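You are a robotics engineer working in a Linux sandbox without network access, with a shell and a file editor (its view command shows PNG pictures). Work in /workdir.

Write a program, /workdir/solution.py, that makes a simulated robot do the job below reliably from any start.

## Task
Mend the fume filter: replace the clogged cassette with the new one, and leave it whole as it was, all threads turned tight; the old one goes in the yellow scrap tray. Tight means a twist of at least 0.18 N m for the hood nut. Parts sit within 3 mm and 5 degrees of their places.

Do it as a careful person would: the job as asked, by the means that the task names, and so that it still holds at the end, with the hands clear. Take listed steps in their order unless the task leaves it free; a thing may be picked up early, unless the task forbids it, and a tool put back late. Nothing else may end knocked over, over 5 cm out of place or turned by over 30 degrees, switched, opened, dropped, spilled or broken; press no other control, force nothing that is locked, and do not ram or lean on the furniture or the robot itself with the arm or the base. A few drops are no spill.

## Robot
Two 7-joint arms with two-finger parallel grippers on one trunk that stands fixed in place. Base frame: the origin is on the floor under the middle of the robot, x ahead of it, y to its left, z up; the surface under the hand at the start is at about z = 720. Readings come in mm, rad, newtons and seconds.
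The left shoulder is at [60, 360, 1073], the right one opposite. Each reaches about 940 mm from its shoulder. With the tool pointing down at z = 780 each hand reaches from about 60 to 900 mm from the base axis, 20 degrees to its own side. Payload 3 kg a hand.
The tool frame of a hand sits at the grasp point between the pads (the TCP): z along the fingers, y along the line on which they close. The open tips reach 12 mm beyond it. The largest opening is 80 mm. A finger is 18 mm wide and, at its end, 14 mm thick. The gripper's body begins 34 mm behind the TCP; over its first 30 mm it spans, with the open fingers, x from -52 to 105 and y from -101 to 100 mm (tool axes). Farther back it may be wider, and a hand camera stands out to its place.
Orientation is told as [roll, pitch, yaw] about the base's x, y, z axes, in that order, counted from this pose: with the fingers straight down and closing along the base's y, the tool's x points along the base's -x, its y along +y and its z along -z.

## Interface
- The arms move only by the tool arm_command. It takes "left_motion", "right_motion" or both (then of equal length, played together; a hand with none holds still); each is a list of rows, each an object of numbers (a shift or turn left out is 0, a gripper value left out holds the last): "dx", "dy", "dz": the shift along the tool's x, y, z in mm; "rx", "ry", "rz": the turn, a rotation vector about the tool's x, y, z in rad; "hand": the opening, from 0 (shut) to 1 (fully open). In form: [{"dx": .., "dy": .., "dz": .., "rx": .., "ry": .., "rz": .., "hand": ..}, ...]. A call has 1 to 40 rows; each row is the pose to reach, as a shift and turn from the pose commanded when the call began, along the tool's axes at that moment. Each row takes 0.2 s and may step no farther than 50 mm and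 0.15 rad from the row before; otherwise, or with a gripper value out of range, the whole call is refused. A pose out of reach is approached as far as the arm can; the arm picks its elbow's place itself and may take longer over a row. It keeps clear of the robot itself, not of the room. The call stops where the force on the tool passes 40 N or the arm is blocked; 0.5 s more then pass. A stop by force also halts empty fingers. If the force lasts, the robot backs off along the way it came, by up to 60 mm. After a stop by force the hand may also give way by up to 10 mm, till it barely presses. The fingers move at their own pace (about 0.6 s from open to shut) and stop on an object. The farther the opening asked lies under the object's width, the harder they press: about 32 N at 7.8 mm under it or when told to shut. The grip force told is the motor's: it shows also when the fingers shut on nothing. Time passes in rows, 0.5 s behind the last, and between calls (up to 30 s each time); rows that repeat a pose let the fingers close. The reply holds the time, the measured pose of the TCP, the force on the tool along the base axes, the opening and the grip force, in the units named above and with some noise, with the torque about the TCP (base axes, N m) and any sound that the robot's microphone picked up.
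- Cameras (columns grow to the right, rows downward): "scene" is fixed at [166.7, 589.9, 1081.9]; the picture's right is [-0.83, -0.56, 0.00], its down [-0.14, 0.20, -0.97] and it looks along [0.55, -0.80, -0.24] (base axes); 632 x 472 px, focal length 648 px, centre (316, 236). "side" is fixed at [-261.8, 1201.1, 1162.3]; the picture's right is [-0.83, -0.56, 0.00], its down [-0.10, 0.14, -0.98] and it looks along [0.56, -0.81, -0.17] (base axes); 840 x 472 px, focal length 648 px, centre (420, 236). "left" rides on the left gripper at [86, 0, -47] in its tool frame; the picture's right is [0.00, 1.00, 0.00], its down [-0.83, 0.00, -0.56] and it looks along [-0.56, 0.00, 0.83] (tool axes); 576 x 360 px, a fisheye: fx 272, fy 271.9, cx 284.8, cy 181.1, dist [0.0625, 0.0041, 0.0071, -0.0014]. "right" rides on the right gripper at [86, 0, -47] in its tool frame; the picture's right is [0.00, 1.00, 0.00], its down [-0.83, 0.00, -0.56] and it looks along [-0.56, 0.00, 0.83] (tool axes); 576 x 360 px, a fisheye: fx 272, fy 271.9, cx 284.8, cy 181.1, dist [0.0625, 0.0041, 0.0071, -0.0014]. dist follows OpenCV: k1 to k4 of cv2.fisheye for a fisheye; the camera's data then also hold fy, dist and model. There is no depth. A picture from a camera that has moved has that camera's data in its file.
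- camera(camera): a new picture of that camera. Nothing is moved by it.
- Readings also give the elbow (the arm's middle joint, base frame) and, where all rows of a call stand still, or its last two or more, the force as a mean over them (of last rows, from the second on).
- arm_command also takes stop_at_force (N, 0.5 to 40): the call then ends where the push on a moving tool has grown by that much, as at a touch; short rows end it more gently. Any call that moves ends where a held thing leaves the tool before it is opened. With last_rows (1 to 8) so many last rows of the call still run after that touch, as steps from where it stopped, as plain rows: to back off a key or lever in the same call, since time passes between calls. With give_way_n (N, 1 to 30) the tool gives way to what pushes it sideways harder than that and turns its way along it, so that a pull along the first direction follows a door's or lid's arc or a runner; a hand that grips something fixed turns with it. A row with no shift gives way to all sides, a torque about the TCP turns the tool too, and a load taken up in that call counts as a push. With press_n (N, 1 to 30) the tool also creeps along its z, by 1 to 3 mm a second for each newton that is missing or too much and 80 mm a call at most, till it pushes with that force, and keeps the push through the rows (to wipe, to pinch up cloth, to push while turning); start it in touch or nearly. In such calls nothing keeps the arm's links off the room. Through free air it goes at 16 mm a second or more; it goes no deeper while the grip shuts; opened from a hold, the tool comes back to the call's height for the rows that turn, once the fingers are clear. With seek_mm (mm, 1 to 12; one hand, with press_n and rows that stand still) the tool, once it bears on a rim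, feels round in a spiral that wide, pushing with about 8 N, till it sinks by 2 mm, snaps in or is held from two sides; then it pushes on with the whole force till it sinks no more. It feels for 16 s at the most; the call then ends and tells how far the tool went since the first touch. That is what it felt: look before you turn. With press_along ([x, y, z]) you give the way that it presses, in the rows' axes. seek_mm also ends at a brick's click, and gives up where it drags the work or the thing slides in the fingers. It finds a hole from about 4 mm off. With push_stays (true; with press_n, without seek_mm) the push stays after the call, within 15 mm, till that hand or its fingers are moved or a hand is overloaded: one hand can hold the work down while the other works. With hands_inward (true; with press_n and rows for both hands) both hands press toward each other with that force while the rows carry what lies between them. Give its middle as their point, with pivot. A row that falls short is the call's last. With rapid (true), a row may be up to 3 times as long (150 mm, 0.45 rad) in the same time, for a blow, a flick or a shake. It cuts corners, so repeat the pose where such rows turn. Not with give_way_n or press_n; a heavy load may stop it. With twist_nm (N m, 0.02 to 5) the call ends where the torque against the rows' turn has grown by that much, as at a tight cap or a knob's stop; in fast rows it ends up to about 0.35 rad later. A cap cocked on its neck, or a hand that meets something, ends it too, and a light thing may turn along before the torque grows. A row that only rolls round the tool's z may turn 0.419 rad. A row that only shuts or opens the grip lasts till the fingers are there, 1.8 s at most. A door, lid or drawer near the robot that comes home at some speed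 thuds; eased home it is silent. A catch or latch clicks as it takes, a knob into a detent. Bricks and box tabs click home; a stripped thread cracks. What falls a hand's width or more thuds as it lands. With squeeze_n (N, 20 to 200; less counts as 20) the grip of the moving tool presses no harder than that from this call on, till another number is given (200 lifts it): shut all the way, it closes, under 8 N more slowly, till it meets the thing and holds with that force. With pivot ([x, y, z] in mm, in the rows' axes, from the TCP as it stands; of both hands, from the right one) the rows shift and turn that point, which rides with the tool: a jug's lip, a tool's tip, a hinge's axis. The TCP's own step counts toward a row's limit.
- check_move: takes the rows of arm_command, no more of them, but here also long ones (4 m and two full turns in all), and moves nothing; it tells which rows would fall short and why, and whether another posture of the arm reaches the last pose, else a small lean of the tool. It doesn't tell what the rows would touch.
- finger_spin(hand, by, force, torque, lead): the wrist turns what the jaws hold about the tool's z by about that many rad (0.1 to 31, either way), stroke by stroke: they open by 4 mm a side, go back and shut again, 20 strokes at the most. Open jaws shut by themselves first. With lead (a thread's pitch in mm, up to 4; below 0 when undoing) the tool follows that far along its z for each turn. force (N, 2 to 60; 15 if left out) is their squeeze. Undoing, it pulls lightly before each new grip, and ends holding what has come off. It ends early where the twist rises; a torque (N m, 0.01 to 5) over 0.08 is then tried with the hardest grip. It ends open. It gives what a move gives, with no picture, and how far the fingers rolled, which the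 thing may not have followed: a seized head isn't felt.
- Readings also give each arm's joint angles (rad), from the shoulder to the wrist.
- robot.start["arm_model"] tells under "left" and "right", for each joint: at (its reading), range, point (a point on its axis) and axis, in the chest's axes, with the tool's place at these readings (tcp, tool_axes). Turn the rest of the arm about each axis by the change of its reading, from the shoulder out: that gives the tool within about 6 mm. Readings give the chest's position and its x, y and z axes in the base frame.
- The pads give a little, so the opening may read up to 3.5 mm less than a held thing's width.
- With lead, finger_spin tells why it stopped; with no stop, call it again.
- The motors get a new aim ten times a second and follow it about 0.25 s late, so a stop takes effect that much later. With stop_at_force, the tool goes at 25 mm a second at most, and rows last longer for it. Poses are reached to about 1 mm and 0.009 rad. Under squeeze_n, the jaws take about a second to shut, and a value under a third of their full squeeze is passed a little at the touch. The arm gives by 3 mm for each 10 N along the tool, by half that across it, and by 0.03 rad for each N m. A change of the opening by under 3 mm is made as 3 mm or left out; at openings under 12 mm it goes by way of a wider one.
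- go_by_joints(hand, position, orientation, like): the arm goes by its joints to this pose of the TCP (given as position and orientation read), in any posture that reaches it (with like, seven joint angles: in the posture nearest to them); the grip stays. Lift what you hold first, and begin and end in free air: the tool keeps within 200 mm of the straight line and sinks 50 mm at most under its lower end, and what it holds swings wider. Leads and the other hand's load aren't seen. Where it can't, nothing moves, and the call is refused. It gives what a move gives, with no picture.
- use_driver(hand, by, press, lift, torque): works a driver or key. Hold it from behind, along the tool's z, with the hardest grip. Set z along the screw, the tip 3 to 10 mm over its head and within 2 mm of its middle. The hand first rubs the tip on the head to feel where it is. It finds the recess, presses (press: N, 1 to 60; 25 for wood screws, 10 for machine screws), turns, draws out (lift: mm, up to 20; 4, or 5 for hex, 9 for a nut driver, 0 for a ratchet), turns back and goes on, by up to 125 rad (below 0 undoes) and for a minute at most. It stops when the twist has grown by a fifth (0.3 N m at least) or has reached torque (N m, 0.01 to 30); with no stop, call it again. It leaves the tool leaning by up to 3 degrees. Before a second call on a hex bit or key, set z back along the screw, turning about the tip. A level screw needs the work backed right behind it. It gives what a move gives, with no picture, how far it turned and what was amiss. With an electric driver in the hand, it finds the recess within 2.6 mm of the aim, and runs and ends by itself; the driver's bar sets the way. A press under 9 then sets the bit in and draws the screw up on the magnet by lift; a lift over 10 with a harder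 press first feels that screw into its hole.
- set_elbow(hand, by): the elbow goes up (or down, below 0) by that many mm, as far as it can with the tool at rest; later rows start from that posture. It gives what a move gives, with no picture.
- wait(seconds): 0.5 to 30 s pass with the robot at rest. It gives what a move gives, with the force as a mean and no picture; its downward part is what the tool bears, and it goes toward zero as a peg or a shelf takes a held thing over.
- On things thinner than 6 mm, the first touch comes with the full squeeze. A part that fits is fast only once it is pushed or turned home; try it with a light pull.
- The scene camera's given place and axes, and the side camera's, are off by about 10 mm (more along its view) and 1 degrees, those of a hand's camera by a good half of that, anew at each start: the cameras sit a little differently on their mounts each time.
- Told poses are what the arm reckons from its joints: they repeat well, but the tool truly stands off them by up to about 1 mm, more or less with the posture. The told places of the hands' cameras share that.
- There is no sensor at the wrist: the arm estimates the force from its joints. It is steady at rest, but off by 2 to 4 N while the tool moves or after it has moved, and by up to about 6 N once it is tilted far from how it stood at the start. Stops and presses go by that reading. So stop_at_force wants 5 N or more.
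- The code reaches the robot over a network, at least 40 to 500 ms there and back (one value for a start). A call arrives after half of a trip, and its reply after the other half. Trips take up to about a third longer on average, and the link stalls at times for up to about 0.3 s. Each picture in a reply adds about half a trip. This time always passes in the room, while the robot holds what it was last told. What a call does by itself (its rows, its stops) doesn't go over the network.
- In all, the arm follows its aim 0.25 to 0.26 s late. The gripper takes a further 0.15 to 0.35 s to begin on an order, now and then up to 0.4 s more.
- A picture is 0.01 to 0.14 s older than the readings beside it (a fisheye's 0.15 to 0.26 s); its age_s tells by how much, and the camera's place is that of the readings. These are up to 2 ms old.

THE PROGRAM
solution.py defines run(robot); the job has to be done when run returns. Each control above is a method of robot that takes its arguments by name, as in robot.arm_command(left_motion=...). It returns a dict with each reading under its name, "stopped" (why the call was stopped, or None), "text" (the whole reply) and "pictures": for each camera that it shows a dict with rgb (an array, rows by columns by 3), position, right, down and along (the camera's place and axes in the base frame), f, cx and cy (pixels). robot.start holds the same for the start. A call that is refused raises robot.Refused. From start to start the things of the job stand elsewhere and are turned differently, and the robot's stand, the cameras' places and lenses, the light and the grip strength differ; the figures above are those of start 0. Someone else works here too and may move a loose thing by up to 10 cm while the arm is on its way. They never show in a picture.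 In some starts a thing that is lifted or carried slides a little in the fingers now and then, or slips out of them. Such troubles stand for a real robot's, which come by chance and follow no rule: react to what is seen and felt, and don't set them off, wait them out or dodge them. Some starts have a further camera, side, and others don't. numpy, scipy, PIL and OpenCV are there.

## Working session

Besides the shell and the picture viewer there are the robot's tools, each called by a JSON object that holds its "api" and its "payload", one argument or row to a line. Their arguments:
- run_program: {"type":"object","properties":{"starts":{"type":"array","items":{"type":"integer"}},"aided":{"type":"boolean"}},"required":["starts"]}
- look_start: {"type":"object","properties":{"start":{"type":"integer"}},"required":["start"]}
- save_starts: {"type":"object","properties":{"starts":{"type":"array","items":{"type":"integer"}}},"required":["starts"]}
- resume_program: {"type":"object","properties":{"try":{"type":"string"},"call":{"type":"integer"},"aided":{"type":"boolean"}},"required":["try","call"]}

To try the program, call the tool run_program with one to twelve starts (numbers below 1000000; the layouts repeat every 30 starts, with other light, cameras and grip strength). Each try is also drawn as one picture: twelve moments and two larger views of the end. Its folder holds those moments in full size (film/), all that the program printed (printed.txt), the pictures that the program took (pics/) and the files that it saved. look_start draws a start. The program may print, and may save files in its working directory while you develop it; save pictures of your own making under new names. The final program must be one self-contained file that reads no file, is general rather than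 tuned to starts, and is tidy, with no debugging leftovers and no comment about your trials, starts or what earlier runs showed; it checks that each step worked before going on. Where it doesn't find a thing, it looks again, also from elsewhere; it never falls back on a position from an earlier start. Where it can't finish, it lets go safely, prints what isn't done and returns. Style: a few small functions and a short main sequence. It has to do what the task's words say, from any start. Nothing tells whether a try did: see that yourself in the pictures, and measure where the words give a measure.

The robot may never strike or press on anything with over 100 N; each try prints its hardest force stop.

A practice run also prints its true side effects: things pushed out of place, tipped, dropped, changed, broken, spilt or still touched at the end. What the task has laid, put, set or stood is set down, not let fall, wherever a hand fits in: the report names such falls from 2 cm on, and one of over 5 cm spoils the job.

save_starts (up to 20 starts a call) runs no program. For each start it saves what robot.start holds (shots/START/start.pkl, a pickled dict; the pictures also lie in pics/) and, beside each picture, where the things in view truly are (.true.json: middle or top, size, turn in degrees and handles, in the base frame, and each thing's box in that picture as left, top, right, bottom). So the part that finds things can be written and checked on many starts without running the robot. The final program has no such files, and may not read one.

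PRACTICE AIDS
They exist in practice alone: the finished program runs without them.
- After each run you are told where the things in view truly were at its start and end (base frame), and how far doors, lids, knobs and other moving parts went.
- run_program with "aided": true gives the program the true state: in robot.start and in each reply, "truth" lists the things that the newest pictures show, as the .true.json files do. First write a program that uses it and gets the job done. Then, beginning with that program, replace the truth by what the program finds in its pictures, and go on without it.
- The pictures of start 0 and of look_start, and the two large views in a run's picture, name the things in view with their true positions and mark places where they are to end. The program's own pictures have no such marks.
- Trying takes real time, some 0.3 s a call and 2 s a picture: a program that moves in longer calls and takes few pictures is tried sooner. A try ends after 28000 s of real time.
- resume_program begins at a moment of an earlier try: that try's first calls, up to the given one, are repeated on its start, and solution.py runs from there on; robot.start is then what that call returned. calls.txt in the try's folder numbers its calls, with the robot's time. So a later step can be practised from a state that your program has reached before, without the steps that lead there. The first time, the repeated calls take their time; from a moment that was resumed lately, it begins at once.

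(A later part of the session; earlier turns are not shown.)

View /workdir/v/a.png

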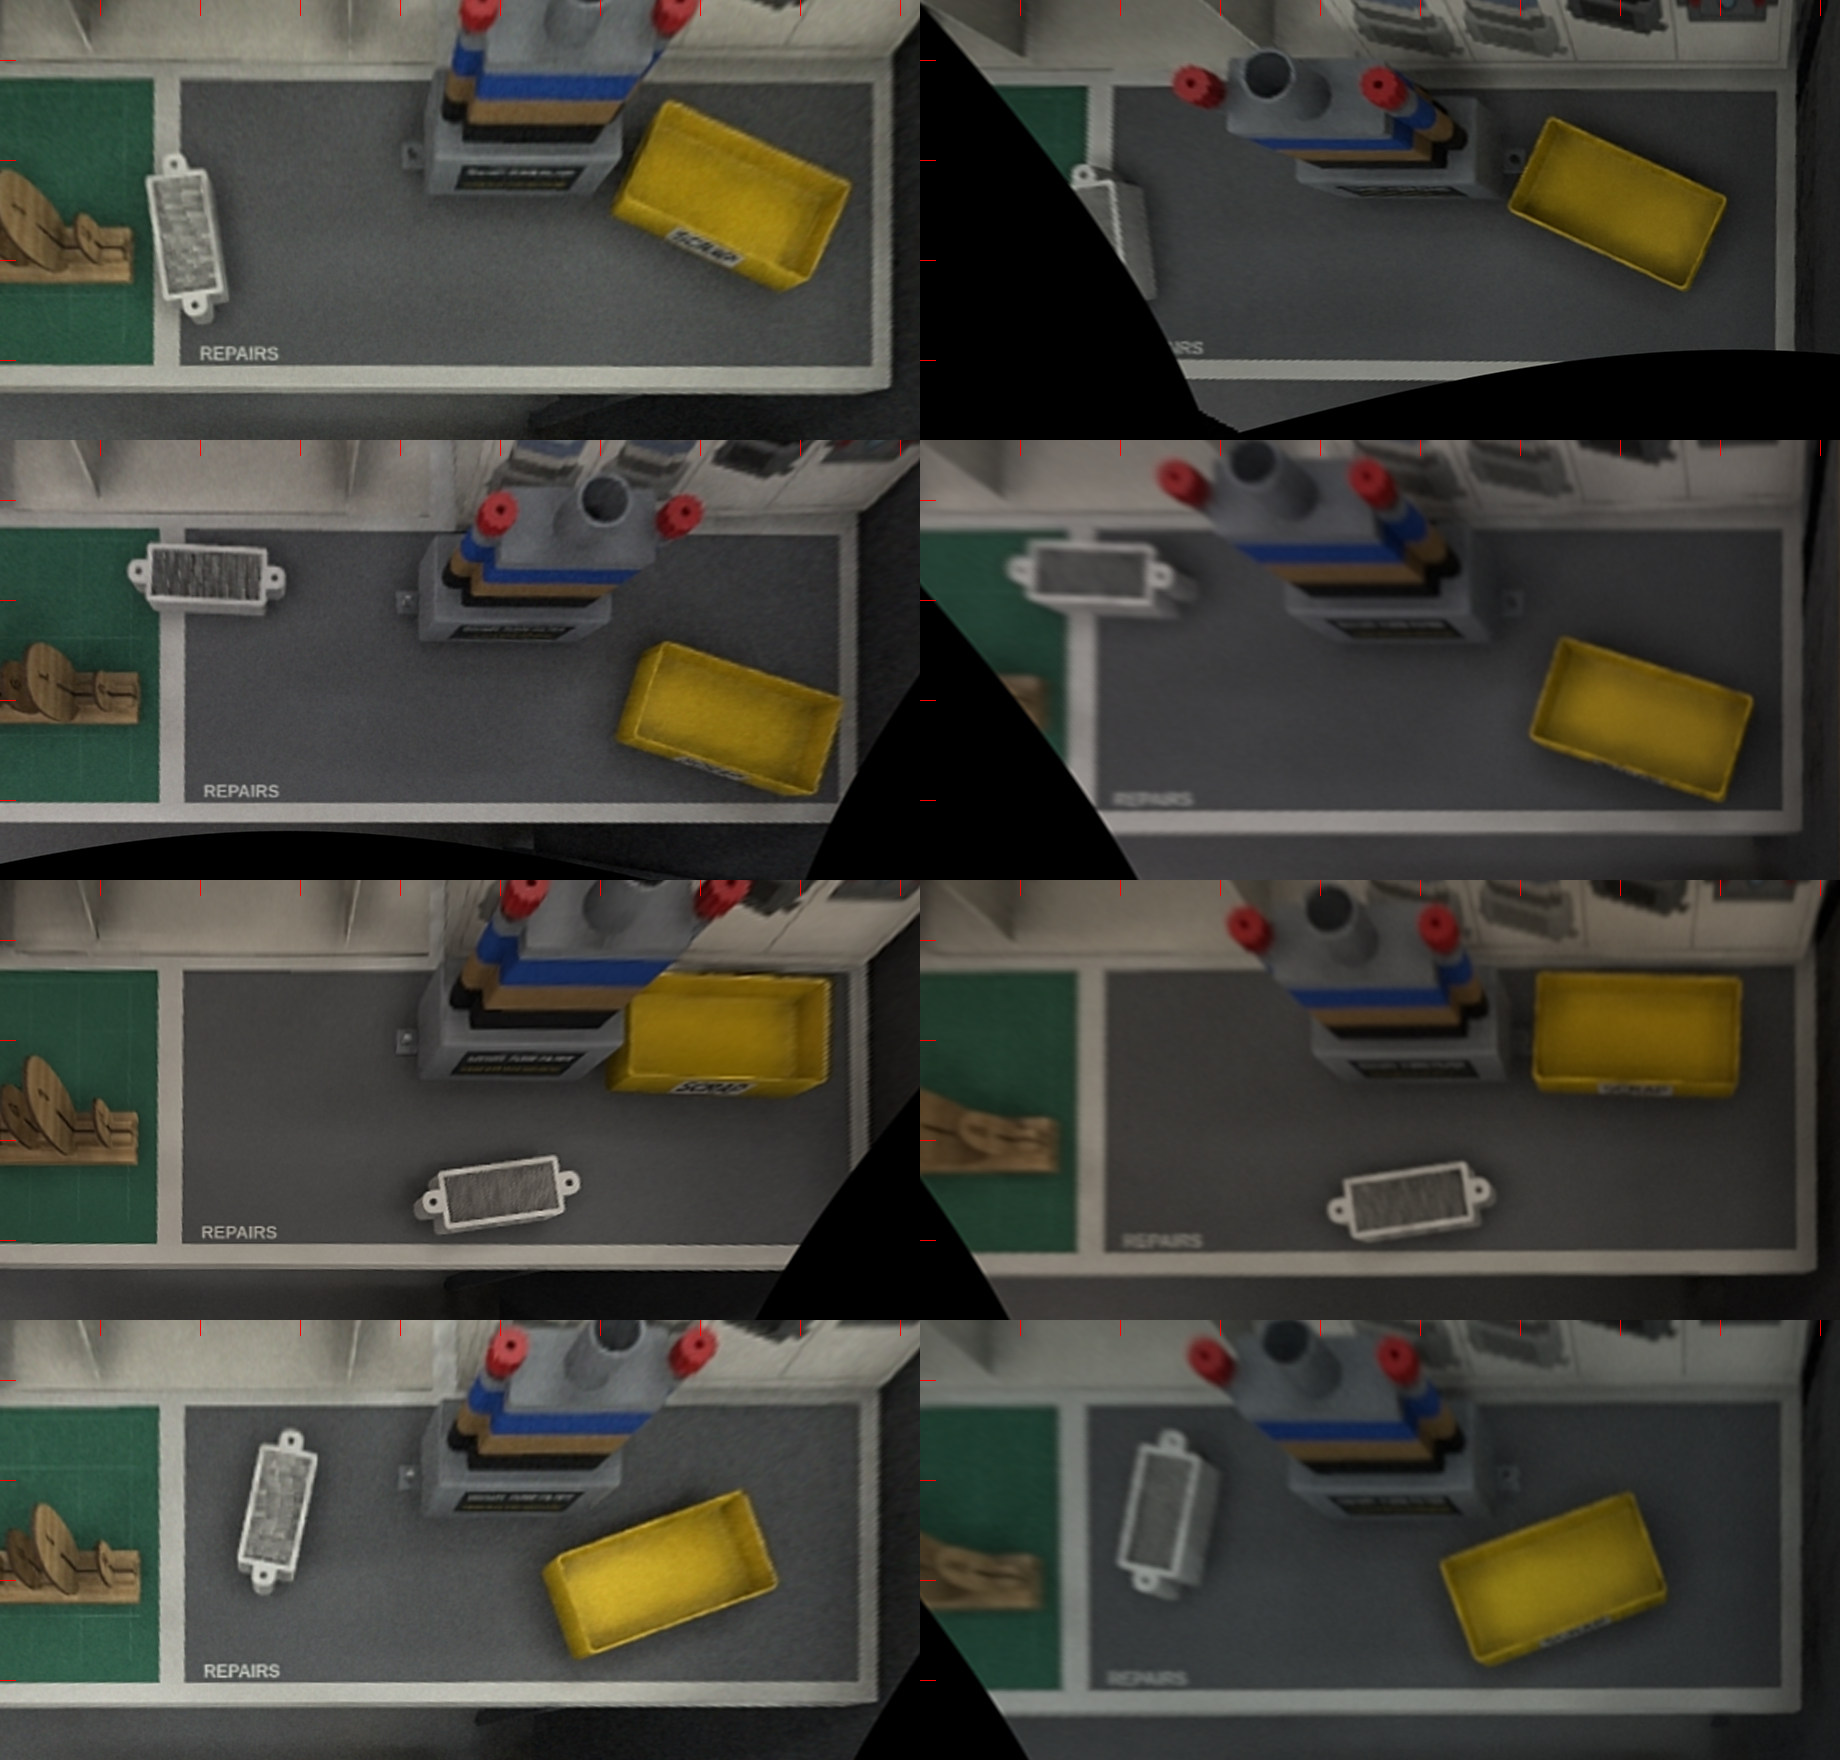

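{"api": "run_program", "payload": {
  "starts": [21,0,3,7],
  "aided": true
}}

```text
start 21: the program ran to its end; ended at 128 s after 46 calls; force stops 0; side effects: none; picture: runs/011_start21/film.png
truly, at the start (base frame, mm): carbon cassette middle [825.0, 170.0, 780.0], turned -90.0 degrees; new cassette middle [811.0, 479.0, 730.0], turned -87.0 degrees; fleece cassette middle [825.0, 170.0, 820.0], turned -90.0 degrees; inlet hood middle [825.0, 170.0, 847.0], turned -90.0 degrees; hood nut middle [825.0, 236.0, 845.0], turned -90.0 degrees; hood nut middle [825.0, 104.0, 845.0], turned -90.0 degrees; clogged cassette middle [825.0, 170.0, 800.0], turned -90.0 degrees; yellow scrap tray top [723.0, -83.0, 724.0], turned -102.0 degrees; yellow scrap tray middle [723.0, -83.0, 732.0], turned -102.0 degrees; vacuum former sheet frame middle [755.0, -530.0, 1023.0], slid to 190.0 (shut 0.0, open 190.0); leaflet middle [1009.0, 5.0, 853.0], turned -90.0 degrees
truly, at the end (base frame, mm): carbon cassette middle [825.0, 170.0, 780.0], turned -90.0 degrees; new cassette middle [811.0, 479.0, 730.0], turned -87.0 degrees; fleece cassette middle [825.0, 170.0, 820.0], turned -90.0 degrees; inlet hood middle [825.0, 170.0, 847.0], turned -90.0 degrees; hood nut middle [825.0, 236.0, 845.0], turned -90.0 degrees; hood nut middle [825.0, 104.0, 846.0], turned -131.0 degrees; clogged cassette middle [825.0, 170.0, 800.0], turned -90.0 degrees; yellow scrap tray top [723.0, -83.0, 724.0], turned -102.0 degrees; leaflet middle [1009.0, 5.0, 853.0], turned -90.0 degrees; yellow scrap tray middle [723.0, -83.0, 732.0], turned -102.0 degrees; digit tube middle [1149.0, 80.0, 759.0], turned 100.0 degrees; digit tube middle [1149.0, 130.0, 759.0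], turned 105.0 degrees; dot lamp middle [1149.0, 180.0, 748.0], turned 90.0 degrees; tube holder middle [1175.0, 105.0, 727.0], turned 90.0 degrees; digit tube middle [1201.0, 80.0, 759.0], turned 70.0 degrees; digit tube middle [1201.0, 130.0, 759.0], turned 50.0 degrees
truly, parts that move: vacuum former sheet frame slides from 0 (shut) to 190 (open) mm: 190 at the start, 190 to 190 on the way, 190 at the end
06, 0.003] F [0.1, -0.7, -0.1] M [0.09, 0.1, 0.01] w 79.9 0.0 stop None
go right t 40.5 [695.0, 76.8, 990.7] [0.0, 0.009, 0.785] F [-1.6, 0.4, 1.6] M [0.04, -0.11, 0.1] w 79.9 0.0 stop None
go right t 43.5 [693.3, 78.4, 1010.0] [-0.003, -0.009, 1.566] F [0.6, 0.2, 0.3] M [-0.03, 0.07, 0.02] w 79.9 0.0 stop None
go right t 46.0 [697.1, 72.7, 1012.8] [0.005, 0.0, 2.623] F [1.1, -0.5, -0.2] M [0.02, 0.14, 0.02] w 79.9 0.0 stop None
go right t 48.7 [685.4, 89.1, 1016.8] [0.001, -0.353, 1.564] F [1.4, -1.8, 0.4] M [0.28, 0.13, 0.06] w 79.9 0.1 stop None
go right t 51.5 [687.0, 84.6, 992.9] [0.064, 0.117, 0.649] F [1.0, 1.0, 0.6] M [0.05, 0.19, 0.0] w 79.9 0.0 stop None
go right t 53.5 [637.0, 84.1, 1052.7] [0.003, 0.0, 0.0] F [1.7, -1.3, -0.9] M [0.09, 0.25, -0.02] w 79.9 0.1 stop None
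go right t 57.6 [381.3, -350.4, 1101.3] [0.004, 0.003, 0.004] F [1.1, 0.4, 0.5] M [-0.01, 0.13, 0.04] w 79.9 0.0 stop None
go left t 61.4 [774.3, 168.2, 950.6] [0.0, 0.002, -1.047] F [-1.0, 0.0, 1.0] M [-0.15, -0.14, -0.08] w 79.9 0.1 stop None
every row is in reach
every row is in reach
every row is in reach
go left t 63.4 [824.3, 105.0, 889.0] [0.0, 0.002, -1.054] F [0.3, -0.8, 1.0] M [0.06, -0.09, 0.06] w 43.9 0.1 stop None
go left t 64.3 [825.7, 103.3, 852.8] [0.004, -0.002, -1.046] F [0.5, -1.1, 1.4] M [0.12, -0.1, -0.04] w 43.9 0.0 stop None
[0.29, 1.314, 0.113, 0.508, -0.115, 1.319, -0.698]
time_s: 127.6
left_position: [825.3, 104.2, 854.3]
left_orientation: [-0.002, 0.002, -2.794]
left_wrist_force: [-0.7, -0.6, 0.0]
left_mean force: [-1.58, -0.41, -0.03]
left_moment: [0.02, -0.02, 0.03]
left_grip_width: 39.1
left_grasp_force: 0.0
left_joint angles: [0.272, 1.306, 0.168, 0.522, -0.171, 1.321, -2.435]
left_elbow: [371.1, 259.2, 1077.1]
right_position: [381.7, -350.3, 1101.4]
right_orientation: [0.0, 0.004, 0.004]
right_wrist_force: [0.9, 0.4, 0.4]
right_mean force: [0.86, 0.3, 0.45]
right_moment: [-0.05, 0.14, 0.09]
right_grip_width: 79.9
right_grasp_force: 0.1
right_joint angles: [0.103, -0.75, -0.063, 2.663, -0.044, 1.232, 0.068]
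right_elbow: [-94.0, -381.1, 1360.1]
chest position: [-0.1, -0.1, 1072.9]
chest axes: [[1.0, 0.0, 0.0], [0.0, 1.0, 0.0], [0.0, 0.0, 1.0]]
fingers rolled: -6.004
strokes: 8
[{'name': 'hood nut', 'centre': [825.0, 236.0, 845.0], 'size': [26.0, 26.0, 15.0], 'yaw': -90.0, 'tilt': 0, 'foot_top_z': [838.0, 853.0]}, {'name': 'hood nut', 'centre': [825.0, 104.0, 846.0], 'size': [26.0, 26.0, 15.0], 'yaw': -131.0, 'tilt': 0, 'foot_top_z': [839.0, 854.0]}]

start 0: the program ran to its end; ended at 57 s after 37 calls; force stops 0; side effects: none; picture: runs/011_start0/film.png
truly, at the start (base frame, mm): carbon cassette middle [725.0, -30.0, 780.0], turned -90.0 degrees; new cassette middle [634.0, 123.0, 730.0], turned -175.0 degrees; fleece cassette middle [725.0, -30.0, 820.0], turned -90.0 degrees; inlet hood middle [725.0, -30.0, 847.0], turned -90.0 degrees; hood nut middle [725.0, 36.0, 845.0], turned -90.0 degrees; hood nut middle [725.0, -96.0, 845.0], turned -90.0 degrees; clogged cassette middle [725.0, -30.0, 800.0], turned -90.0 degrees; yellow scrap tray top [700.0, -266.0, 724.0], turned -88.0 degrees; whale rib middle [625.0, 394.0, 770.0], turned -90.0 degrees; whale rib middle [624.0, 358.0, 750.0], turned -90.0 degrees; whale rib middle [625.0, 430.0, 757.0], turned -90.0 degrees; yellow scrap tray middle [700.0, -266.0, 732.0], turned -88.0 degrees; rib comb middle [625.0, 430.0, 729.0], turned -90.0 degrees; whale rib middle [625.0, 466.0, 743.0], turned -90.0 degrees; leaflet middle [911.0, 250.0, 853.0], turned 90.0 degrees; whale rib middle [625.0, 502.0, 766.0], turned -90.0 degrees
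truly, at the end (base frame, mm): carbon cassette middle [725.0, -30.0, 780.0], turned -90.0 degrees; new cassette middle [634.0, 123.0, 730.0], turned -175.0 degrees; fleece cassette middle [725.0, -30.0, 820.0], turned -90.0 degrees; inlet hood middle [725.0, -30.0, 847.0], turned -90.0 degrees; hood nut middle [725.0, 36.0, 845.0], turned -90.0 degrees; hood nut middle [725.0, -96.0, 845.0], turned -90.0 degrees; clogged cassette middle [725.0, -30.0, 800.0], turned -90.0 degrees; yellow scrap tray top [700.0, -266.0, 724.0], turned -88.0 degrees; whale rib middle [625.0, 394.0, 770.0], turned -90.0 degrees; whale rib middle [624.0, 358.0, 750.0], turned -90.0 degrees; whale rib middle [625.0, 430.0, 757.0], turned -90.0 degrees; whale rib middle [625.0, 502.0, 766.0], turned -90.0 degrees; whale rib middle [625.0, 466.0, 743.0], turned -90.0 degrees
003] F [0.9, -0.1, 0.5] M [-0.13, 0.04, -0.03] w 79.9 0.0 stop None
go left t 4.9 [684.8, -29.2, 1019.5] [0.002, 0.0, 0.0] F [-0.7, 0.8, -0.8] M [-0.14, 0.01, -0.04] w 79.9 0.2 stop None
go left t 7.2 [710.5, -45.4, 921.0] [0.0, -0.003, 0.789] F [0.2, 0.2, 0.3] M [0.01, -0.09, 0.08] w 79.9 0.0 stop None
go left t 9.4 [705.3, -29.9, 899.6] [-0.007, -0.002, -0.011] F [0.5, 0.3, 1.1] M [0.0, 0.08, 0.1] w 79.9 0.0 stop None
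go left t 11.7 [710.8, -15.5, 919.5] [0.002, 0.0, -0.78] F [0.4, 0.3, 0.0] M [-0.05, -0.03, -0.01] w 79.9 0.0 stop None
go left t 14.0 [724.6, -29.5, 930.0] [-0.008, 0.001, -1.569] F [0.9, -0.4, 0.1] M [-0.07, 0.02, 0.06] w 79.9 0.1 stop None
go left t 16.7 [728.8, -22.1, 933.6] [0.0, 0.002, -2.62] F [-0.9, 0.1, 0.5] M [0.04, -0.19, 0.04] w 79.9 0.1 stop None
go left t 19.6 [714.7, -44.1, 935.7] [0.002, -0.349, -1.571] F [0.1, -1.2, 0.1] M [0.14, -0.09, -0.04] w 79.9 0.0 stop None
go left t 22.9 [697.0, -20.0, 920.5] [-0.002, 0.262, -0.344] F [0.8, 1.0, 0.4] M [-0.2, 0.01, -0.07] w 79.9 0.1 stop None
go left t 24.7 [646.8, -19.3, 979.9] [-0.002, 0.0, 0.0] F [-0.3, 0.2, 0.2] M [0.02, -0.03, -0.05] w 79.9 0.0 stop None
go left t 29.3 [382.4, 350.0, 1100.7] [0.004, 0.002, -0.005] F [0.0, 0.7, -0.2] M [-0.15, -0.02, 0.06] w 79.9 0.1 stop None
go right t 33.0 [684.1, -29.1, 1020.3] [-0.004, 0.0, 0.002] F [0.9, -1.1, 0.0] M [-0.02, 0.13, 0.02] w 79.9 0.0 stop None
go right t 36.0 [710.2, -15.9, 920.7] [0.0, -0.004, -0.782] F [0.9, -1.1, -1.7] M [-0.01, 0.19, -0.01] w 79.9 0.0 stop None
go right t 38.3 [705.6, -30.1, 899.6] [0.007, 0.002, -0.002] F [-0.1, -1.3, 1.1] M [0.05, 0.25, 0.04] w 79.9 0.1 stop None
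go right t 40.6 [710.7, -45.1, 920.4] [0.0, 0.0, 0.789] F [0.9, -1.2, -1.7] M [0.0, 0.08, -0.09] w 79.9 0.1 stop None
go right t 42.9 [725.1, -28.9, 930.0] [0.003, 0.002, 1.569] F [-1.0, -1.6, 1.5] M [-0.02, -0.08, -0.09] w 79.9 0.0 stop None
go right t 45.6 [733.7, -35.5, 930.2] [-0.002, 0.007, 2.62] F [1.1, -1.4, 1.1] M [0.01, 0.23, 0.07] w 79.9 0.0 stop None
go right t 48.5 [724.5, -9.2, 929.7] [0.002, -0.353, 1.567] F [0.0, -1.4, -0.1] M [-0.01, 0.04, 0.12] w 79.9 0.0 stop None
go right t 51.8 [697.1, -40.8, 920.0] [0.002, 0.262, 0.349] F [-2.3, -1.6, 0.1] M [0.05, -0.15, 0.06] w 79.9 0.1 stop None
go right t 53.5 [646.8, -40.9, 979.5] [-0.007, 0.0, -0.002] F [-0.3, -1.9, 0.0] M [0.17, 0.06, -0.12] w 79.9 0.1 stop None
go right t 57.1 [379.9, -350.4, 1098.8] [0.002, -0.002, 0.0] F [1.7, 0.6, 0.9] M [-0.09, 0.26, -0.13] w 79.9 0.1 stop None

start 3: the program ran to its end; ended at 57 s after 37 calls; force stops 0; side effects: none; picture: runs/011_start3/film.png
truly, at the start (base frame, mm): carbon cassette middle [775.0, 120.0, 780.0], turned -90.0 degrees; new cassette middle [715.0, 264.0, 730.0], turned -6.0 degrees; fleece cassette middle [775.0, 120.0, 820.0], turned -90.0 degrees; inlet hood middle [775.0, 120.0, 847.0], turned -90.0 degrees; hood nut middle [775.0, 186.0, 845.0], turned -90.0 degrees; hood nut middle [775.0, 54.0, 845.0], turned -90.0 degrees; clogged cassette middle [775.0, 120.0, 800.0], turned -90.0 degrees; yellow scrap tray top [725.0, -113.0, 724.0], turned -87.0 degrees; whale rib middle [674.0, 508.0, 750.0], turned -90.0 degrees; whale rib middle [675.0, 544.0, 770.0], turned -90.0 degrees; yellow scrap tray middle [725.0, -113.0, 732.0], turned -87.0 degrees; whale rib middle [675.0, 580.0, 757.0], turned -90.0 degrees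; rib comb middle [675.0, 580.0, 729.0], turned -90.0 degrees; whale rib middle [675.0, 616.0, 743.0], turned -90.0 degrees; whale rib middle [675.0, 652.0, 766.0], turned -90.0 degrees
truly, at the end (base frame, mm): carbon cassette middle [775.0, 120.0, 780.0], turned -90.0 degrees; new cassette middle [715.0, 264.0, 730.0], turned -6.0 degrees; fleece cassette middle [775.0, 120.0, 820.0], turned -90.0 degrees; inlet hood middle [775.0, 120.0, 847.0], turned -90.0 degrees; hood nut middle [775.0, 186.0, 845.0], turned -90.0 degrees; hood nut middle [775.0, 54.0, 845.0], turned -90.0 degrees; clogged cassette middle [775.0, 120.0, 800.0], turned -90.0 degrees; yellow scrap tray top [725.0, -113.0, 724.0], turned -87.0 degrees; vacuum former sheet frame middle [705.0, -580.0, 1023.0], slid to 190.0 (shut 0.0, open 190.0)
truly, parts that move: vacuum former sheet frame slides from 0 (shut) to 190 (open) mm: 190 at the start, 190 to 190 on the way, 190 at the end
-1.2, -0.7, 1.8] M [0.03, -0.08, 0.03] w 80.1 0.0 stop None
go left t 5.3 [735.4, 120.4, 1021.5] [0.002, 0.002, -0.002] F [-0.5, -0.4, 0.3] M [0.0, 0.1, -0.02] w 80.1 0.1 stop None
go left t 7.5 [760.7, 104.7, 919.8] [-0.003, 0.002, 0.787] F [0.4, 0.3, -1.3] M [-0.01, 0.2, 0.06] w 80.1 0.2 stop None
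go left t 9.8 [755.0, 120.9, 899.0] [-0.004, -0.002, 0.0] F [1.1, -1.1, -0.6] M [0.12, 0.06, 0.08] w 80.1 0.0 stop None
go left t 12.1 [761.5, 134.3, 919.9] [0.007, 0.002, -0.786] F [-0.2, 0.5, 1.5] M [-0.25, 0.02, 0.01] w 80.1 0.1 stop None
go left t 14.4 [774.7, 119.7, 930.6] [-0.009, 0.002, -1.574] F [0.9, -1.0, -0.6] M [0.17, 0.34, -0.02] w 80.1 0.1 stop None
go left t 17.1 [783.5, 124.6, 929.6] [0.002, 0.002, -2.613] F [-2.2, -2.6, -0.7] M [0.16, -0.09, 0.11] w 80.1 0.0 stop None
go left t 19.9 [774.8, 99.8, 929.7] [0.002, -0.351, -1.568] F [-1.3, -0.5, 0.6] M [0.26, -0.02, 0.07] w 80.1 0.1 stop None
go left t 23.3 [746.8, 130.3, 920.7] [0.002, 0.262, -0.353] F [0.3, -1.8, 0.4] M [0.21, 0.1, 0.1] w 80.1 0.1 stop None
go left t 25.0 [697.5, 131.8, 979.5] [-0.003, -0.004, 0.0] F [0.3, -0.8, -0.9] M [0.16, 0.22, -0.03] w 80.1 0.1 stop None
go left t 28.4 [379.8, 349.0, 1101.5] [-0.003, 0.002, 0.005] F [-1.0, -0.2, -1.4] M [0.2, -0.05, 0.12] w 80.1 0.1 stop None
go right t 32.6 [687.2, 86.0, 1050.9] [-0.002, -0.002, -0.002] F [0.1, -1.0, 1.0] M [0.0, -0.08, 0.09] w 80.1 0.1 stop None
go right t 34.9 [690.1, 83.9, 963.4] [0.003, -0.003, -0.787] F [0.5, -0.4, 0.1] M [-0.02, 0.02, 0.04] w 80.1 0.1 stop None
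go right t 37.2 [693.5, 77.9, 937.5] [0.002, 0.005, 0.006] F [0.2, -0.2, -0.6] M [0.08, 0.02, 0.16] w 80.1 0.1 stop None
go right t 39.5 [701.0, 66.2, 955.5] [-0.003, -0.002, 0.785] F [-1.2, 0.1, 1.0] M [-0.09, -0.08, 0.06] w 80.1 0.0 stop None
go right t 41.8 [698.8, 68.8, 975.7] [0.004, -0.004, 1.576] F [-1.3, -0.1, 1.4] M [0.03, -0.25, -0.06] w 80.1 0.1 stop None
go right t 44.4 [704.2, 62.0, 978.1] [0.0, 0.005, 2.611] F [-0.3, -0.3, 1.3] M [-0.04, 0.0, 0.04] w 80.1 0.0 stop None
go right t 47.2 [691.4, 81.5, 981.2] [0.005, -0.345, 1.564] F [0.1, -0.5, 0.4] M [0.04, 0.02, 0.23] w 80.1 0.1 stop None
go right t 50.3 [692.9, 75.8, 956.1] [0.055, 0.148, 0.588] F [0.3, -0.7, 1.3] M [-0.02, 0.1, 0.09] w 80.1 0.1 stop None
go right t 52.5 [642.7, 75.2, 1016.0] [0.005, 0.007, 0.0] F [-0.1, -0.8, -0.8] M [0.06, -0.01, 0.0] w 80.1 0.0 stop None
go right t 56.6 [379.2, -349.9, 1100.5] [0.004, 0.0, 0.003] F [-0.8, 0.0, -2.0] M [-0.09, -0.02, 0.07] w 80.1 0.1 stop None

start 7: the program ran to its end; ended at 52 s after 37 calls; force stops 0; side effects: none; picture: runs/011_start7/film.png
truly, at the start (base frame, mm): carbon cassette middle [675.0, 70.0, 780.0], turned -90.0 degrees; new cassette middle [593.0, 247.0, 730.0], turned -23.0 degrees; fleece cassette middle [675.0, 70.0, 820.0], turned -90.0 degrees; inlet hood middle [675.0, 70.0, 847.0], turned -90.0 degrees; hood nut middle [675.0, 136.0, 845.0], turned -90.0 degrees; hood nut middle [675.0, 4.0, 845.0], turned -90.0 degrees; clogged cassette middle [675.0, 70.0, 800.0], turned -90.0 degrees; yellow scrap tray top [565.0, -117.0, 724.0], turned -114.0 degrees; whale rib middle [574.0, 458.0, 750.0], turned -90.0 degrees; whale rib middle [575.0, 494.0, 770.0], turned -90.0 degrees; yellow scrap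 tray middle [565.0, -117.0, 732.0], turned -114.0 degrees; vacuum former sheet frame middle [605.0, -630.0, 1023.0], slid to 190.0 (shut 0.0, open 190.0)
truly, at the end (base frame, mm): carbon cassette middle [675.0, 70.0, 780.0], turned -90.0 degrees; new cassette middle [593.0, 247.0, 730.0], turned -23.0 degrees; fleece cassette middle [675.0, 70.0, 820.0], turned -90.0 degrees; inlet hood middle [675.0, 70.0, 847.0], turned -90.0 degrees; hood nut middle [675.0, 136.0, 845.0], turned -90.0 degrees; hood nut middle [675.0, 4.0, 845.0], turned -90.0 degrees; clogged cassette middle [675.0, 70.0, 800.0], turned -90.0 degrees; yellow scrap tray top [565.0, -117.0, 724.0], turned -114.0 degrees; vacuum former sheet frame middle [605.0, -630.0, 1023.0], slid to 190.0 (shut 0.0, open 190.0); whale rib middle [575.0, 494.0, 770.0], turned -90.0 degrees; whale rib middle [574.0, 458.0, 750.0], turned -90.0 degrees; whale rib middle [575.0, 530.0, 757.0], turned -90.0 degrees
truly, parts that move: vacuum former sheet frame slides from 0 (shut) to 190 (open) mm: 190 at the start, 190 to 190 on the way, 190 at the end
[-0.5, 0.9, 0.5] M [-0.1, -0.02, 0.03] w 79.9 0.0 stop None
go left t 3.8 [634.1, 69.8, 1020.1] [0.002, 0.002, -0.002] F [-1.2, -0.2, -0.1] M [-0.07, -0.02, -0.01] w 79.9 0.0 stop None
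go left t 5.9 [661.8, 56.1, 920.2] [0.0, 0.003, 0.787] F [-0.5, -0.5, 0.5] M [0.05, 0.03, -0.16] w 79.9 0.0 stop None
go left t 8.0 [655.4, 69.3, 899.6] [0.0, 0.0, -0.003] F [-0.2, -1.4, -0.2] M [0.26, -0.08, -0.05] w 79.9 0.0 stop None
go left t 10.2 [660.5, 84.7, 920.7] [0.002, -0.005, -0.787] F [0.1, -1.1, -0.8] M [0.22, -0.12, -0.13] w 79.9 0.1 stop None
go left t 12.3 [674.6, 70.5, 929.3] [0.0, 0.002, -1.571] F [0.1, -0.8, -0.6] M [0.05, 0.05, -0.21] w 79.9 0.0 stop None
go left t 14.9 [684.0, 74.3, 929.9] [0.0, 0.004, -2.611] F [-0.6, -0.4, -0.1] M [0.05, -0.11, -0.19] w 79.9 0.1 stop None
go left t 17.7 [674.7, 50.6, 930.2] [0.0, -0.351, -1.571] F [0.9, 1.1, -0.7] M [0.01, -0.07, -0.08] w 79.9 0.1 stop None
go left t 20.8 [647.1, 80.1, 920.3] [-0.002, 0.262, -0.349] F [-0.4, -1.2, -0.6] M [0.14, -0.16, -0.19] w 79.9 0.1 stop None
go left t 22.4 [596.8, 80.4, 979.8] [0.001, 0.004, -0.002] F [0.1, -1.2, -0.5] M [0.11, -0.04, -0.09] w 79.9 0.1 stop None
go left t 25.6 [380.4, 349.1, 1101.0] [0.0, 0.002, -0.003] F [1.2, -0.6, 0.5] M [0.07, 0.06, -0.05] w 79.9 0.0 stop None
go right t 29.6 [634.7, 70.2, 1020.7] [-0.002, 0.0, 0.0] F [0.0, -0.7, 0.9] M [0.01, 0.04, -0.1] w 79.9 0.0 stop None
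go right t 31.7 [661.0, 84.2, 919.6] [0.002, -0.002, -0.787] F [0.8, 1.1, 0.8] M [-0.01, 0.21, 0.03] w 79.9 0.1 stop None
go right t 33.9 [655.1, 70.2, 900.0] [-0.002, 0.002, 0.002] F [-0.1, 0.1, 0.4] M [-0.09, 0.03, 0.08] w 79.9 0.0 stop None
go right t 36.0 [661.1, 55.0, 919.6] [-0.002, -0.001, 0.784] F [-0.8, 0.9, -0.4] M [-0.2, 0.0, -0.16] w 79.9 0.0 stop None
go right t 38.1 [675.3, 70.1, 929.5] [0.007, -0.005, 1.573] F [-0.5, -0.9, -0.7] M [0.03, -0.05, -0.14] w 79.9 0.0 stop None
go right t 40.7 [683.0, 65.9, 930.3] [0.004, 0.0, 2.616] F [0.2, 0.4, 0.3] M [-0.12, -0.12, -0.01] w 79.9 0.1 stop None
go right t 43.4 [674.5, 89.1, 930.4] [-0.003, -0.351, 1.573] F [0.1, -1.1, -0.9] M [-0.01, 0.07, 0.08] w 79.9 0.0 stop None
go right t 46.7 [647.3, 60.1, 918.9] [0.0, 0.262, 0.349] F [-1.5, 0.0, -0.6] M [-0.16, -0.13, -0.03] w 79.9 0.0 stop None
go right t 48.4 [596.7, 59.4, 980.0] [0.003, -0.007, 0.0] F [-0.3, -0.3, 0.9] M [-0.09, -0.1, -0.15] w 79.9 0.1 stop None
go right t 52.2 [380.5, -349.4, 1101.0] [0.0, 0.002, 0.002] F [-0.8, 0.7, 0.0] M [-0.17, -0.09, -0.04] w 79.9 0.1 stop None
```

```bash
cd /workdir; ls -l --time-style=full-iso runs/*/printed.txt | tail -4; cut -c1-300 runs/*_start21/printed.txt | sed 's/ t / /; s/stop None//; s/; the comm.*//' | grep -v  -e '^right' -e '^chest' | tail -42
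```

```text
-rw-r--r-- 1 agent agent  2574 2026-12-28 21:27:10.652795825 +0000 runs/011_start0/printed.txt
-rw-r--r-- 1 agent agent  4152 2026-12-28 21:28:40.964799635 +0000 runs/011_start21/printed.txt
-rw-r--r-- 1 agent agent  2577 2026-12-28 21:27:11.700795870 +0000 runs/011_start3/printed.txt
-rw-r--r-- 1 agent agent  2579 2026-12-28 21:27:09.044795758 +0000 runs/011_start7/printed.txt
[825. 170. 800.]
go right 3.2 [379.7, -350.4, 1100.1] [0.002, -0.002, 0.001] F [-0.3, 1.1, 0.0] M [-0.09, 0.05, -0.02] w 79.9 0.0 
go left 6.2 [784.7, 170.2, 1020.2] [0.002, 0.002, -0.002] F [-1.0, -1.1, 1.3] M [-0.02, -0.18, -0.19] w 79.9 0.1 
go left 8.4 [803.9, 157.6, 924.5] [-0.004, -0.002, 0.789] F [-0.7, 0.2, 2.6] M [-0.02, -0.05, 0.08] w 79.9 0.1 
go left 10.5 [805.3, 170.3, 899.9] [0.0, -0.002, -0.005] F [0.3, -0.1, 2.1] M [-0.18, -0.12, -0.03] w 79.9 0.0 
go left 12.6 [808.9, 184.9, 920.5] [-0.005, 0.0, -0.78] F [-0.4, -0.2, 0.9] M [-0.02, -0.2, -0.12] w 79.9 0.1 
go left 14.9 [807.4, 174.1, 939.1] [-0.003, 0.003, -1.571] F [0.1, -0.7, 1.2] M [0.15, -0.11, -0.16] w 79.9 0.1 
go left 17.4 [808.6, 180.9, 943.2] [0.002, 0.007, -2.62] F [0.2, -1.6, 1.2] M [0.13, 0.0, 0.01] w 79.9 0.0 
go left 20.2 [803.2, 156.4, 941.1] [-0.005, -0.351, -1.567] F [-0.2, 0.9, 1.3] M [-0.22, -0.07, 0.01] w 79.9 0.0 
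go left 23.4 [795.2, 177.8, 921.2] [-0.03, 0.215, -0.457] F [1.4, -0.1, 0.8] M [-0.05, 0.11, 0.04] w 79.9 0.1 
go left 25.4 [744.5, 178.2, 981.3] [0.0, 0.002, 0.005] F [0.5, -1.0, 0.5] M [0.09, -0.1, -0.09] w 79.9 0.1 
go left 28.9 [380.8, 350.9, 1099.3] [-0.003, -0.005, 0.0] F [1.7, -1.9, 1.5] M [0.18, 0.11, -0.07] w 79.9 0.1 
go right 34.0 [682.5, 93.4, 1083.5] [0.0, 0.0, 0.001] F [0.3, -0.7, 0.9] M [0.03, 0.12, 0.02] w 79.9 0.1 
go right 36.1 [683.1, 91.6, 999.8] [-0.002, 0.0, -0.787] F [0.2, 1.1, 2.8] M [-0.21, 0.17, 0.05] w 79.9 0.1 
go right 38.2 [686.9, 86.2, 970.6] [0.002, -0.006, 0.003] F [0.1, -0.7, -0.1] M [0.09, 0.1, 0.01] w 79.9 0.0 
go right 40.5 [695.0, 76.8, 990.7] [0.0, 0.009, 0.785] F [-1.6, 0.4, 1.6] M [0.04, -0.11, 0.1] w 79.9 0.0 
go right 43.5 [693.3, 78.4, 1010.0] [-0.003, -0.009, 1.566] F [0.6, 0.2, 0.3] M [-0.03, 0.07, 0.02] w 79.9 0.0 
go right 46.0 [697.1, 72.7, 1012.8] [0.005, 0.0, 2.623] F [1.1, -0.5, -0.2] M [0.02, 0.14, 0.02] w 79.9 0.0 
go right 48.7 [685.4, 89.1, 1016.8] [0.001, -0.353, 1.564] F [1.4, -1.8, 0.4] M [0.28, 0.13, 0.06] w 79.9 0.1 
go right 51.5 [687.0, 84.6, 992.9] [0.064, 0.117, 0.649] F [1.0, 1.0, 0.6] M [0.05, 0.19, 0.0] w 79.9 0.0 
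go right 53.5 [637.0, 84.1, 1052.7] [0.003, 0.0, 0.0] F [1.7, -1.3, -0.9] M [0.09, 0.25, -0.02] w 79.9 0.1 
go right 57.6 [381.3, -350.4, 1101.3] [0.004, 0.003, 0.004] F [1.1, 0.4, 0.5] M [-0.01, 0.13, 0.04] w 79.9 0.0 
go left 61.4 [774.3, 168.2, 950.6] [0.0, 0.002, -1.047] F [-1.0, 0.0, 1.0] M [-0.15, -0.14, -0.08] w 79.9 0.1 
every row is in reach
every row is in reach
every row is in reach
go left 63.4 [824.3, 105.0, 889.0] [0.0, 0.002, -1.054] F [0.3, -0.8, 1.0] M [0.06, -0.09, 0.06] w 43.9 0.1 
go left 64.3 [825.7, 103.3, 852.8] [0.004, -0.002, -1.046] F [0.5, -1.1, 1.4] M [0.12, -0.1, -0.04] w 43.9 0.0 
[0.29, 1.314, 0.113, 0.508, -0.115, 1.319, -0.698]
time_s: 127.6
left_position: [825.3, 104.2, 854.3]
left_orientation: [-0.002, 0.002, -2.794]
left_wrist_force: [-0.7, -0.6, 0.0]
left_mean force: [-1.58, -0.41, -0.03]
left_moment: [0.02, -0.02, 0.03]
left_grip_width: 39.1
left_grasp_force: 0.0
left_joint angles: [0.272, 1.306, 0.168, 0.522, -0.171, 1.321, -2.435]
left_elbow: [371.1, 259.2, 1077.1]
fingers rolled: -6.004
strokes: 8
[{'name': 'hood nut', 'centre': [825.0, 236.0, 845.0], 'size': [26.0, 26.0, 15.0], 'yaw': -90.0, 'tilt': 0, 'foot_top_z': [838.0, 853.0]}, {'name': 'hood nut', 'centre': [825.0, 104.0, 846.0], 'size': [26.0, 26.0, 15.0], 'yaw': -131.0, 'tilt': 0, 'foot_top_z': [839.0, 854.0]}]
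```

```bash
cd /workdir; ls; ls dev runs; cat dev/lib0.py; cat dev/vis0.py; cat dev/e9.py
```

```text
dev
m.py
mont.py
ov.py
pics
runs
shots
solution.py
start0
t1.py
v
dev:
e1.py
e2.py
e3.py
e4.py
e5.py
e6.py
e7.py
e8.py
e9.py
lib0.py
vis0.py

runs:
003_start1
004_start1
005_start1
006_start1
007_start1
008_start1
009_start1
010_start1
011_start0
011_start21
011_start3
011_start7
import numpy as np, cv2, pickle
from scipy.spatial.transform import Rotation as Rot
R0=np.diag([-1.,1,-1])
def ori(yaw=0,tilt=0,lean=0):
    return Rot.from_euler('z',yaw,degrees=True).as_matrix()@Rot.from_euler('xy',[lean,tilt],degrees=True).as_matrix()@R0
class Arm:
    def __init__(s,robot,side,st):
        s.r=robot; s.side=side; s.st=st
    def upd(s,r,show=False):
        s.st.update(r)
        if show: print(r['text'])
        return r
    @property
    def p(s): return np.array(s.st[s.side+'_position'],float)
    @property
    def R(s): return Rot.from_euler('xyz',s.st[s.side+'_orientation']).as_matrix()@R0
    def brief(s,tag=''):
        g=lambda k:s.st[s.side+'_'+k]
        print(tag,s.side,'t',s.st['time_s'],g('position'),g('orientation'),'F',g('wrist_force'),'M',g('moment'),'w',g('grip_width'),g('grasp_force'),'stop',s.st.get('stopped'))
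    def rows(s,p,R,step=30,astep=0.12,hand=None):
        d=s.R.T@(np.array(p,float)-s.p); w=Rot.from_matrix(s.R.T@R).as_rotvec()
        n=int(max(1,np.ceil(np.linalg.norm(d)/step),np.ceil(np.linalg.norm(w)/astep))); n=min(n,40)
        rows=[dict(zip(('dx','dy','dz','rx','ry','rz'),map(float,np.r_[d,w]*(i+1)/n))) for i in range(n)]
        if hand is not None:
            for r in rows: r['hand']=hand
        return rows
    def cmd(s,rows,**k): return s.upd(s.r.arm_command(**{s.side+'_motion':rows},**k))
    def go(s,p,R=None,step=30,hand=None,fine=0,tag='go',**k):
        R=s.R if R is None else R
        r=s.cmd(s.rows(p,R,step,hand=hand),**k); s.brief(tag)
        for i in range(fine):
            r=s.cmd(s.rows(p,R,step)); s.brief(' fine')
        return r
    def grip(s,w,**k):
        r=s.cmd([{'hand':w/80}]*2,**k); s.brief('grip'); return r
    def pic(s,cam=None):
        r=s.upd(s.r.camera(camera=cam or s.side)); return r['pictures'][cam or s.side]
def truth(st,name): return [t for t in st['truth'] if t['name']==name and 'centre' in t]
import numpy as np, cv2, json, pickle
from scipy.spatial.transform import Rotation as Rot
def loadpic(path):
    d=json.load(open(path[:-4]+'.json')); d={k:(np.array(v) if isinstance(v,list) else v) for k,v in d.items()}
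    d['rgb']=cv2.imread(path)[...,::-1].copy(); return d
def project(p,X,cal=np.zeros(6)):
    Rc=np.column_stack([p['right'],p['down'],p['along']]); o=p['position']+Rc@cal[:3]; Rc=Rc@Rot.from_rotvec(cal[3:]).as_matrix()
    q=(X-o)@Rc; r=np.hypot(q[...,0],q[...,1])+1e-9; t=np.arctan2(r,q[...,2])
    k=p['dist']; td=t*(1+k[0]*t**2+k[1]*t**4+k[2]*t**6+k[3]*t**8)
    return np.stack([p['cx']+p['f']*td*q[...,0]/r,p['cy']+p['fy']*td*q[...,1]/r],-1)
def ortho(p,x0,x1,y0,y1,z,res=1.,cal=np.zeros(6)):
    xs=np.arange(x1,x0,-res); ys=np.arange(y1,y0,-res)
    X=np.stack(np.broadcast_arrays(xs[:,None],ys[None,:],z),-1)
    uv=project(p,X,cal).astype(np.float32)
    return cv2.remap(p['rgb'],uv[...,0],uv[...,1],cv2.INTER_CUBIC)
def run(robot):
    st=dict(robot.start); L=Arm(robot,'left',st); Rr=Arm(robot,'right',st)
    c=np.array(truth(st,'clogged cassette')[0]['centre']); x,y=c[:2]; print(c)
    for A,sg,B in ((L,1,Rr),(Rr,-1,L)):
        B.go([380,-sg*350,1100],ori(0))
        sh=np.array([60,360*sg])
        for yaw,tilt,z,back in ((0,0,1020,40),(45,0,920,20),(0,0,900,20),(-45,0,920,20),(-90,0,930,0),(-150,0,930,10),(-90,-20,930,-20),(-20,15,920,30)):
            R=ori(yaw*sg,tilt); p=np.array([x,y,z])+back*ori(yaw*sg)[:,0]
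            d=np.linalg.norm(p[:2]-sh)
            if d>770: p[:2]=sh+(p[:2]-sh)*770/d; p[2]+=(d-770)*0.5
            A.go(p,R); A.pic()
        A.go(A.p+[-50,0,60],ori(0))
    Rr.go([380,-350,1100],ori(0))
    if x>800:
        L.go([x-50,y,950],ori(-60))
        for z in (900,870,852):
            r=robot.check_move(left_motion=L.rows([x,y-66,z],ori(-60))); print(r['text'])
        L.go([x,y-66,890],ori(-60),hand=0.55); L.go([x,y-66,852.5],ori(-60)); print(st['left_joint angles']); L.pic()
        r=L.upd(robot.finger_spin(hand='left',by=-6,force=25,lead=-1.0),True); L.pic(); print(truth(st,'hood nut'))
```

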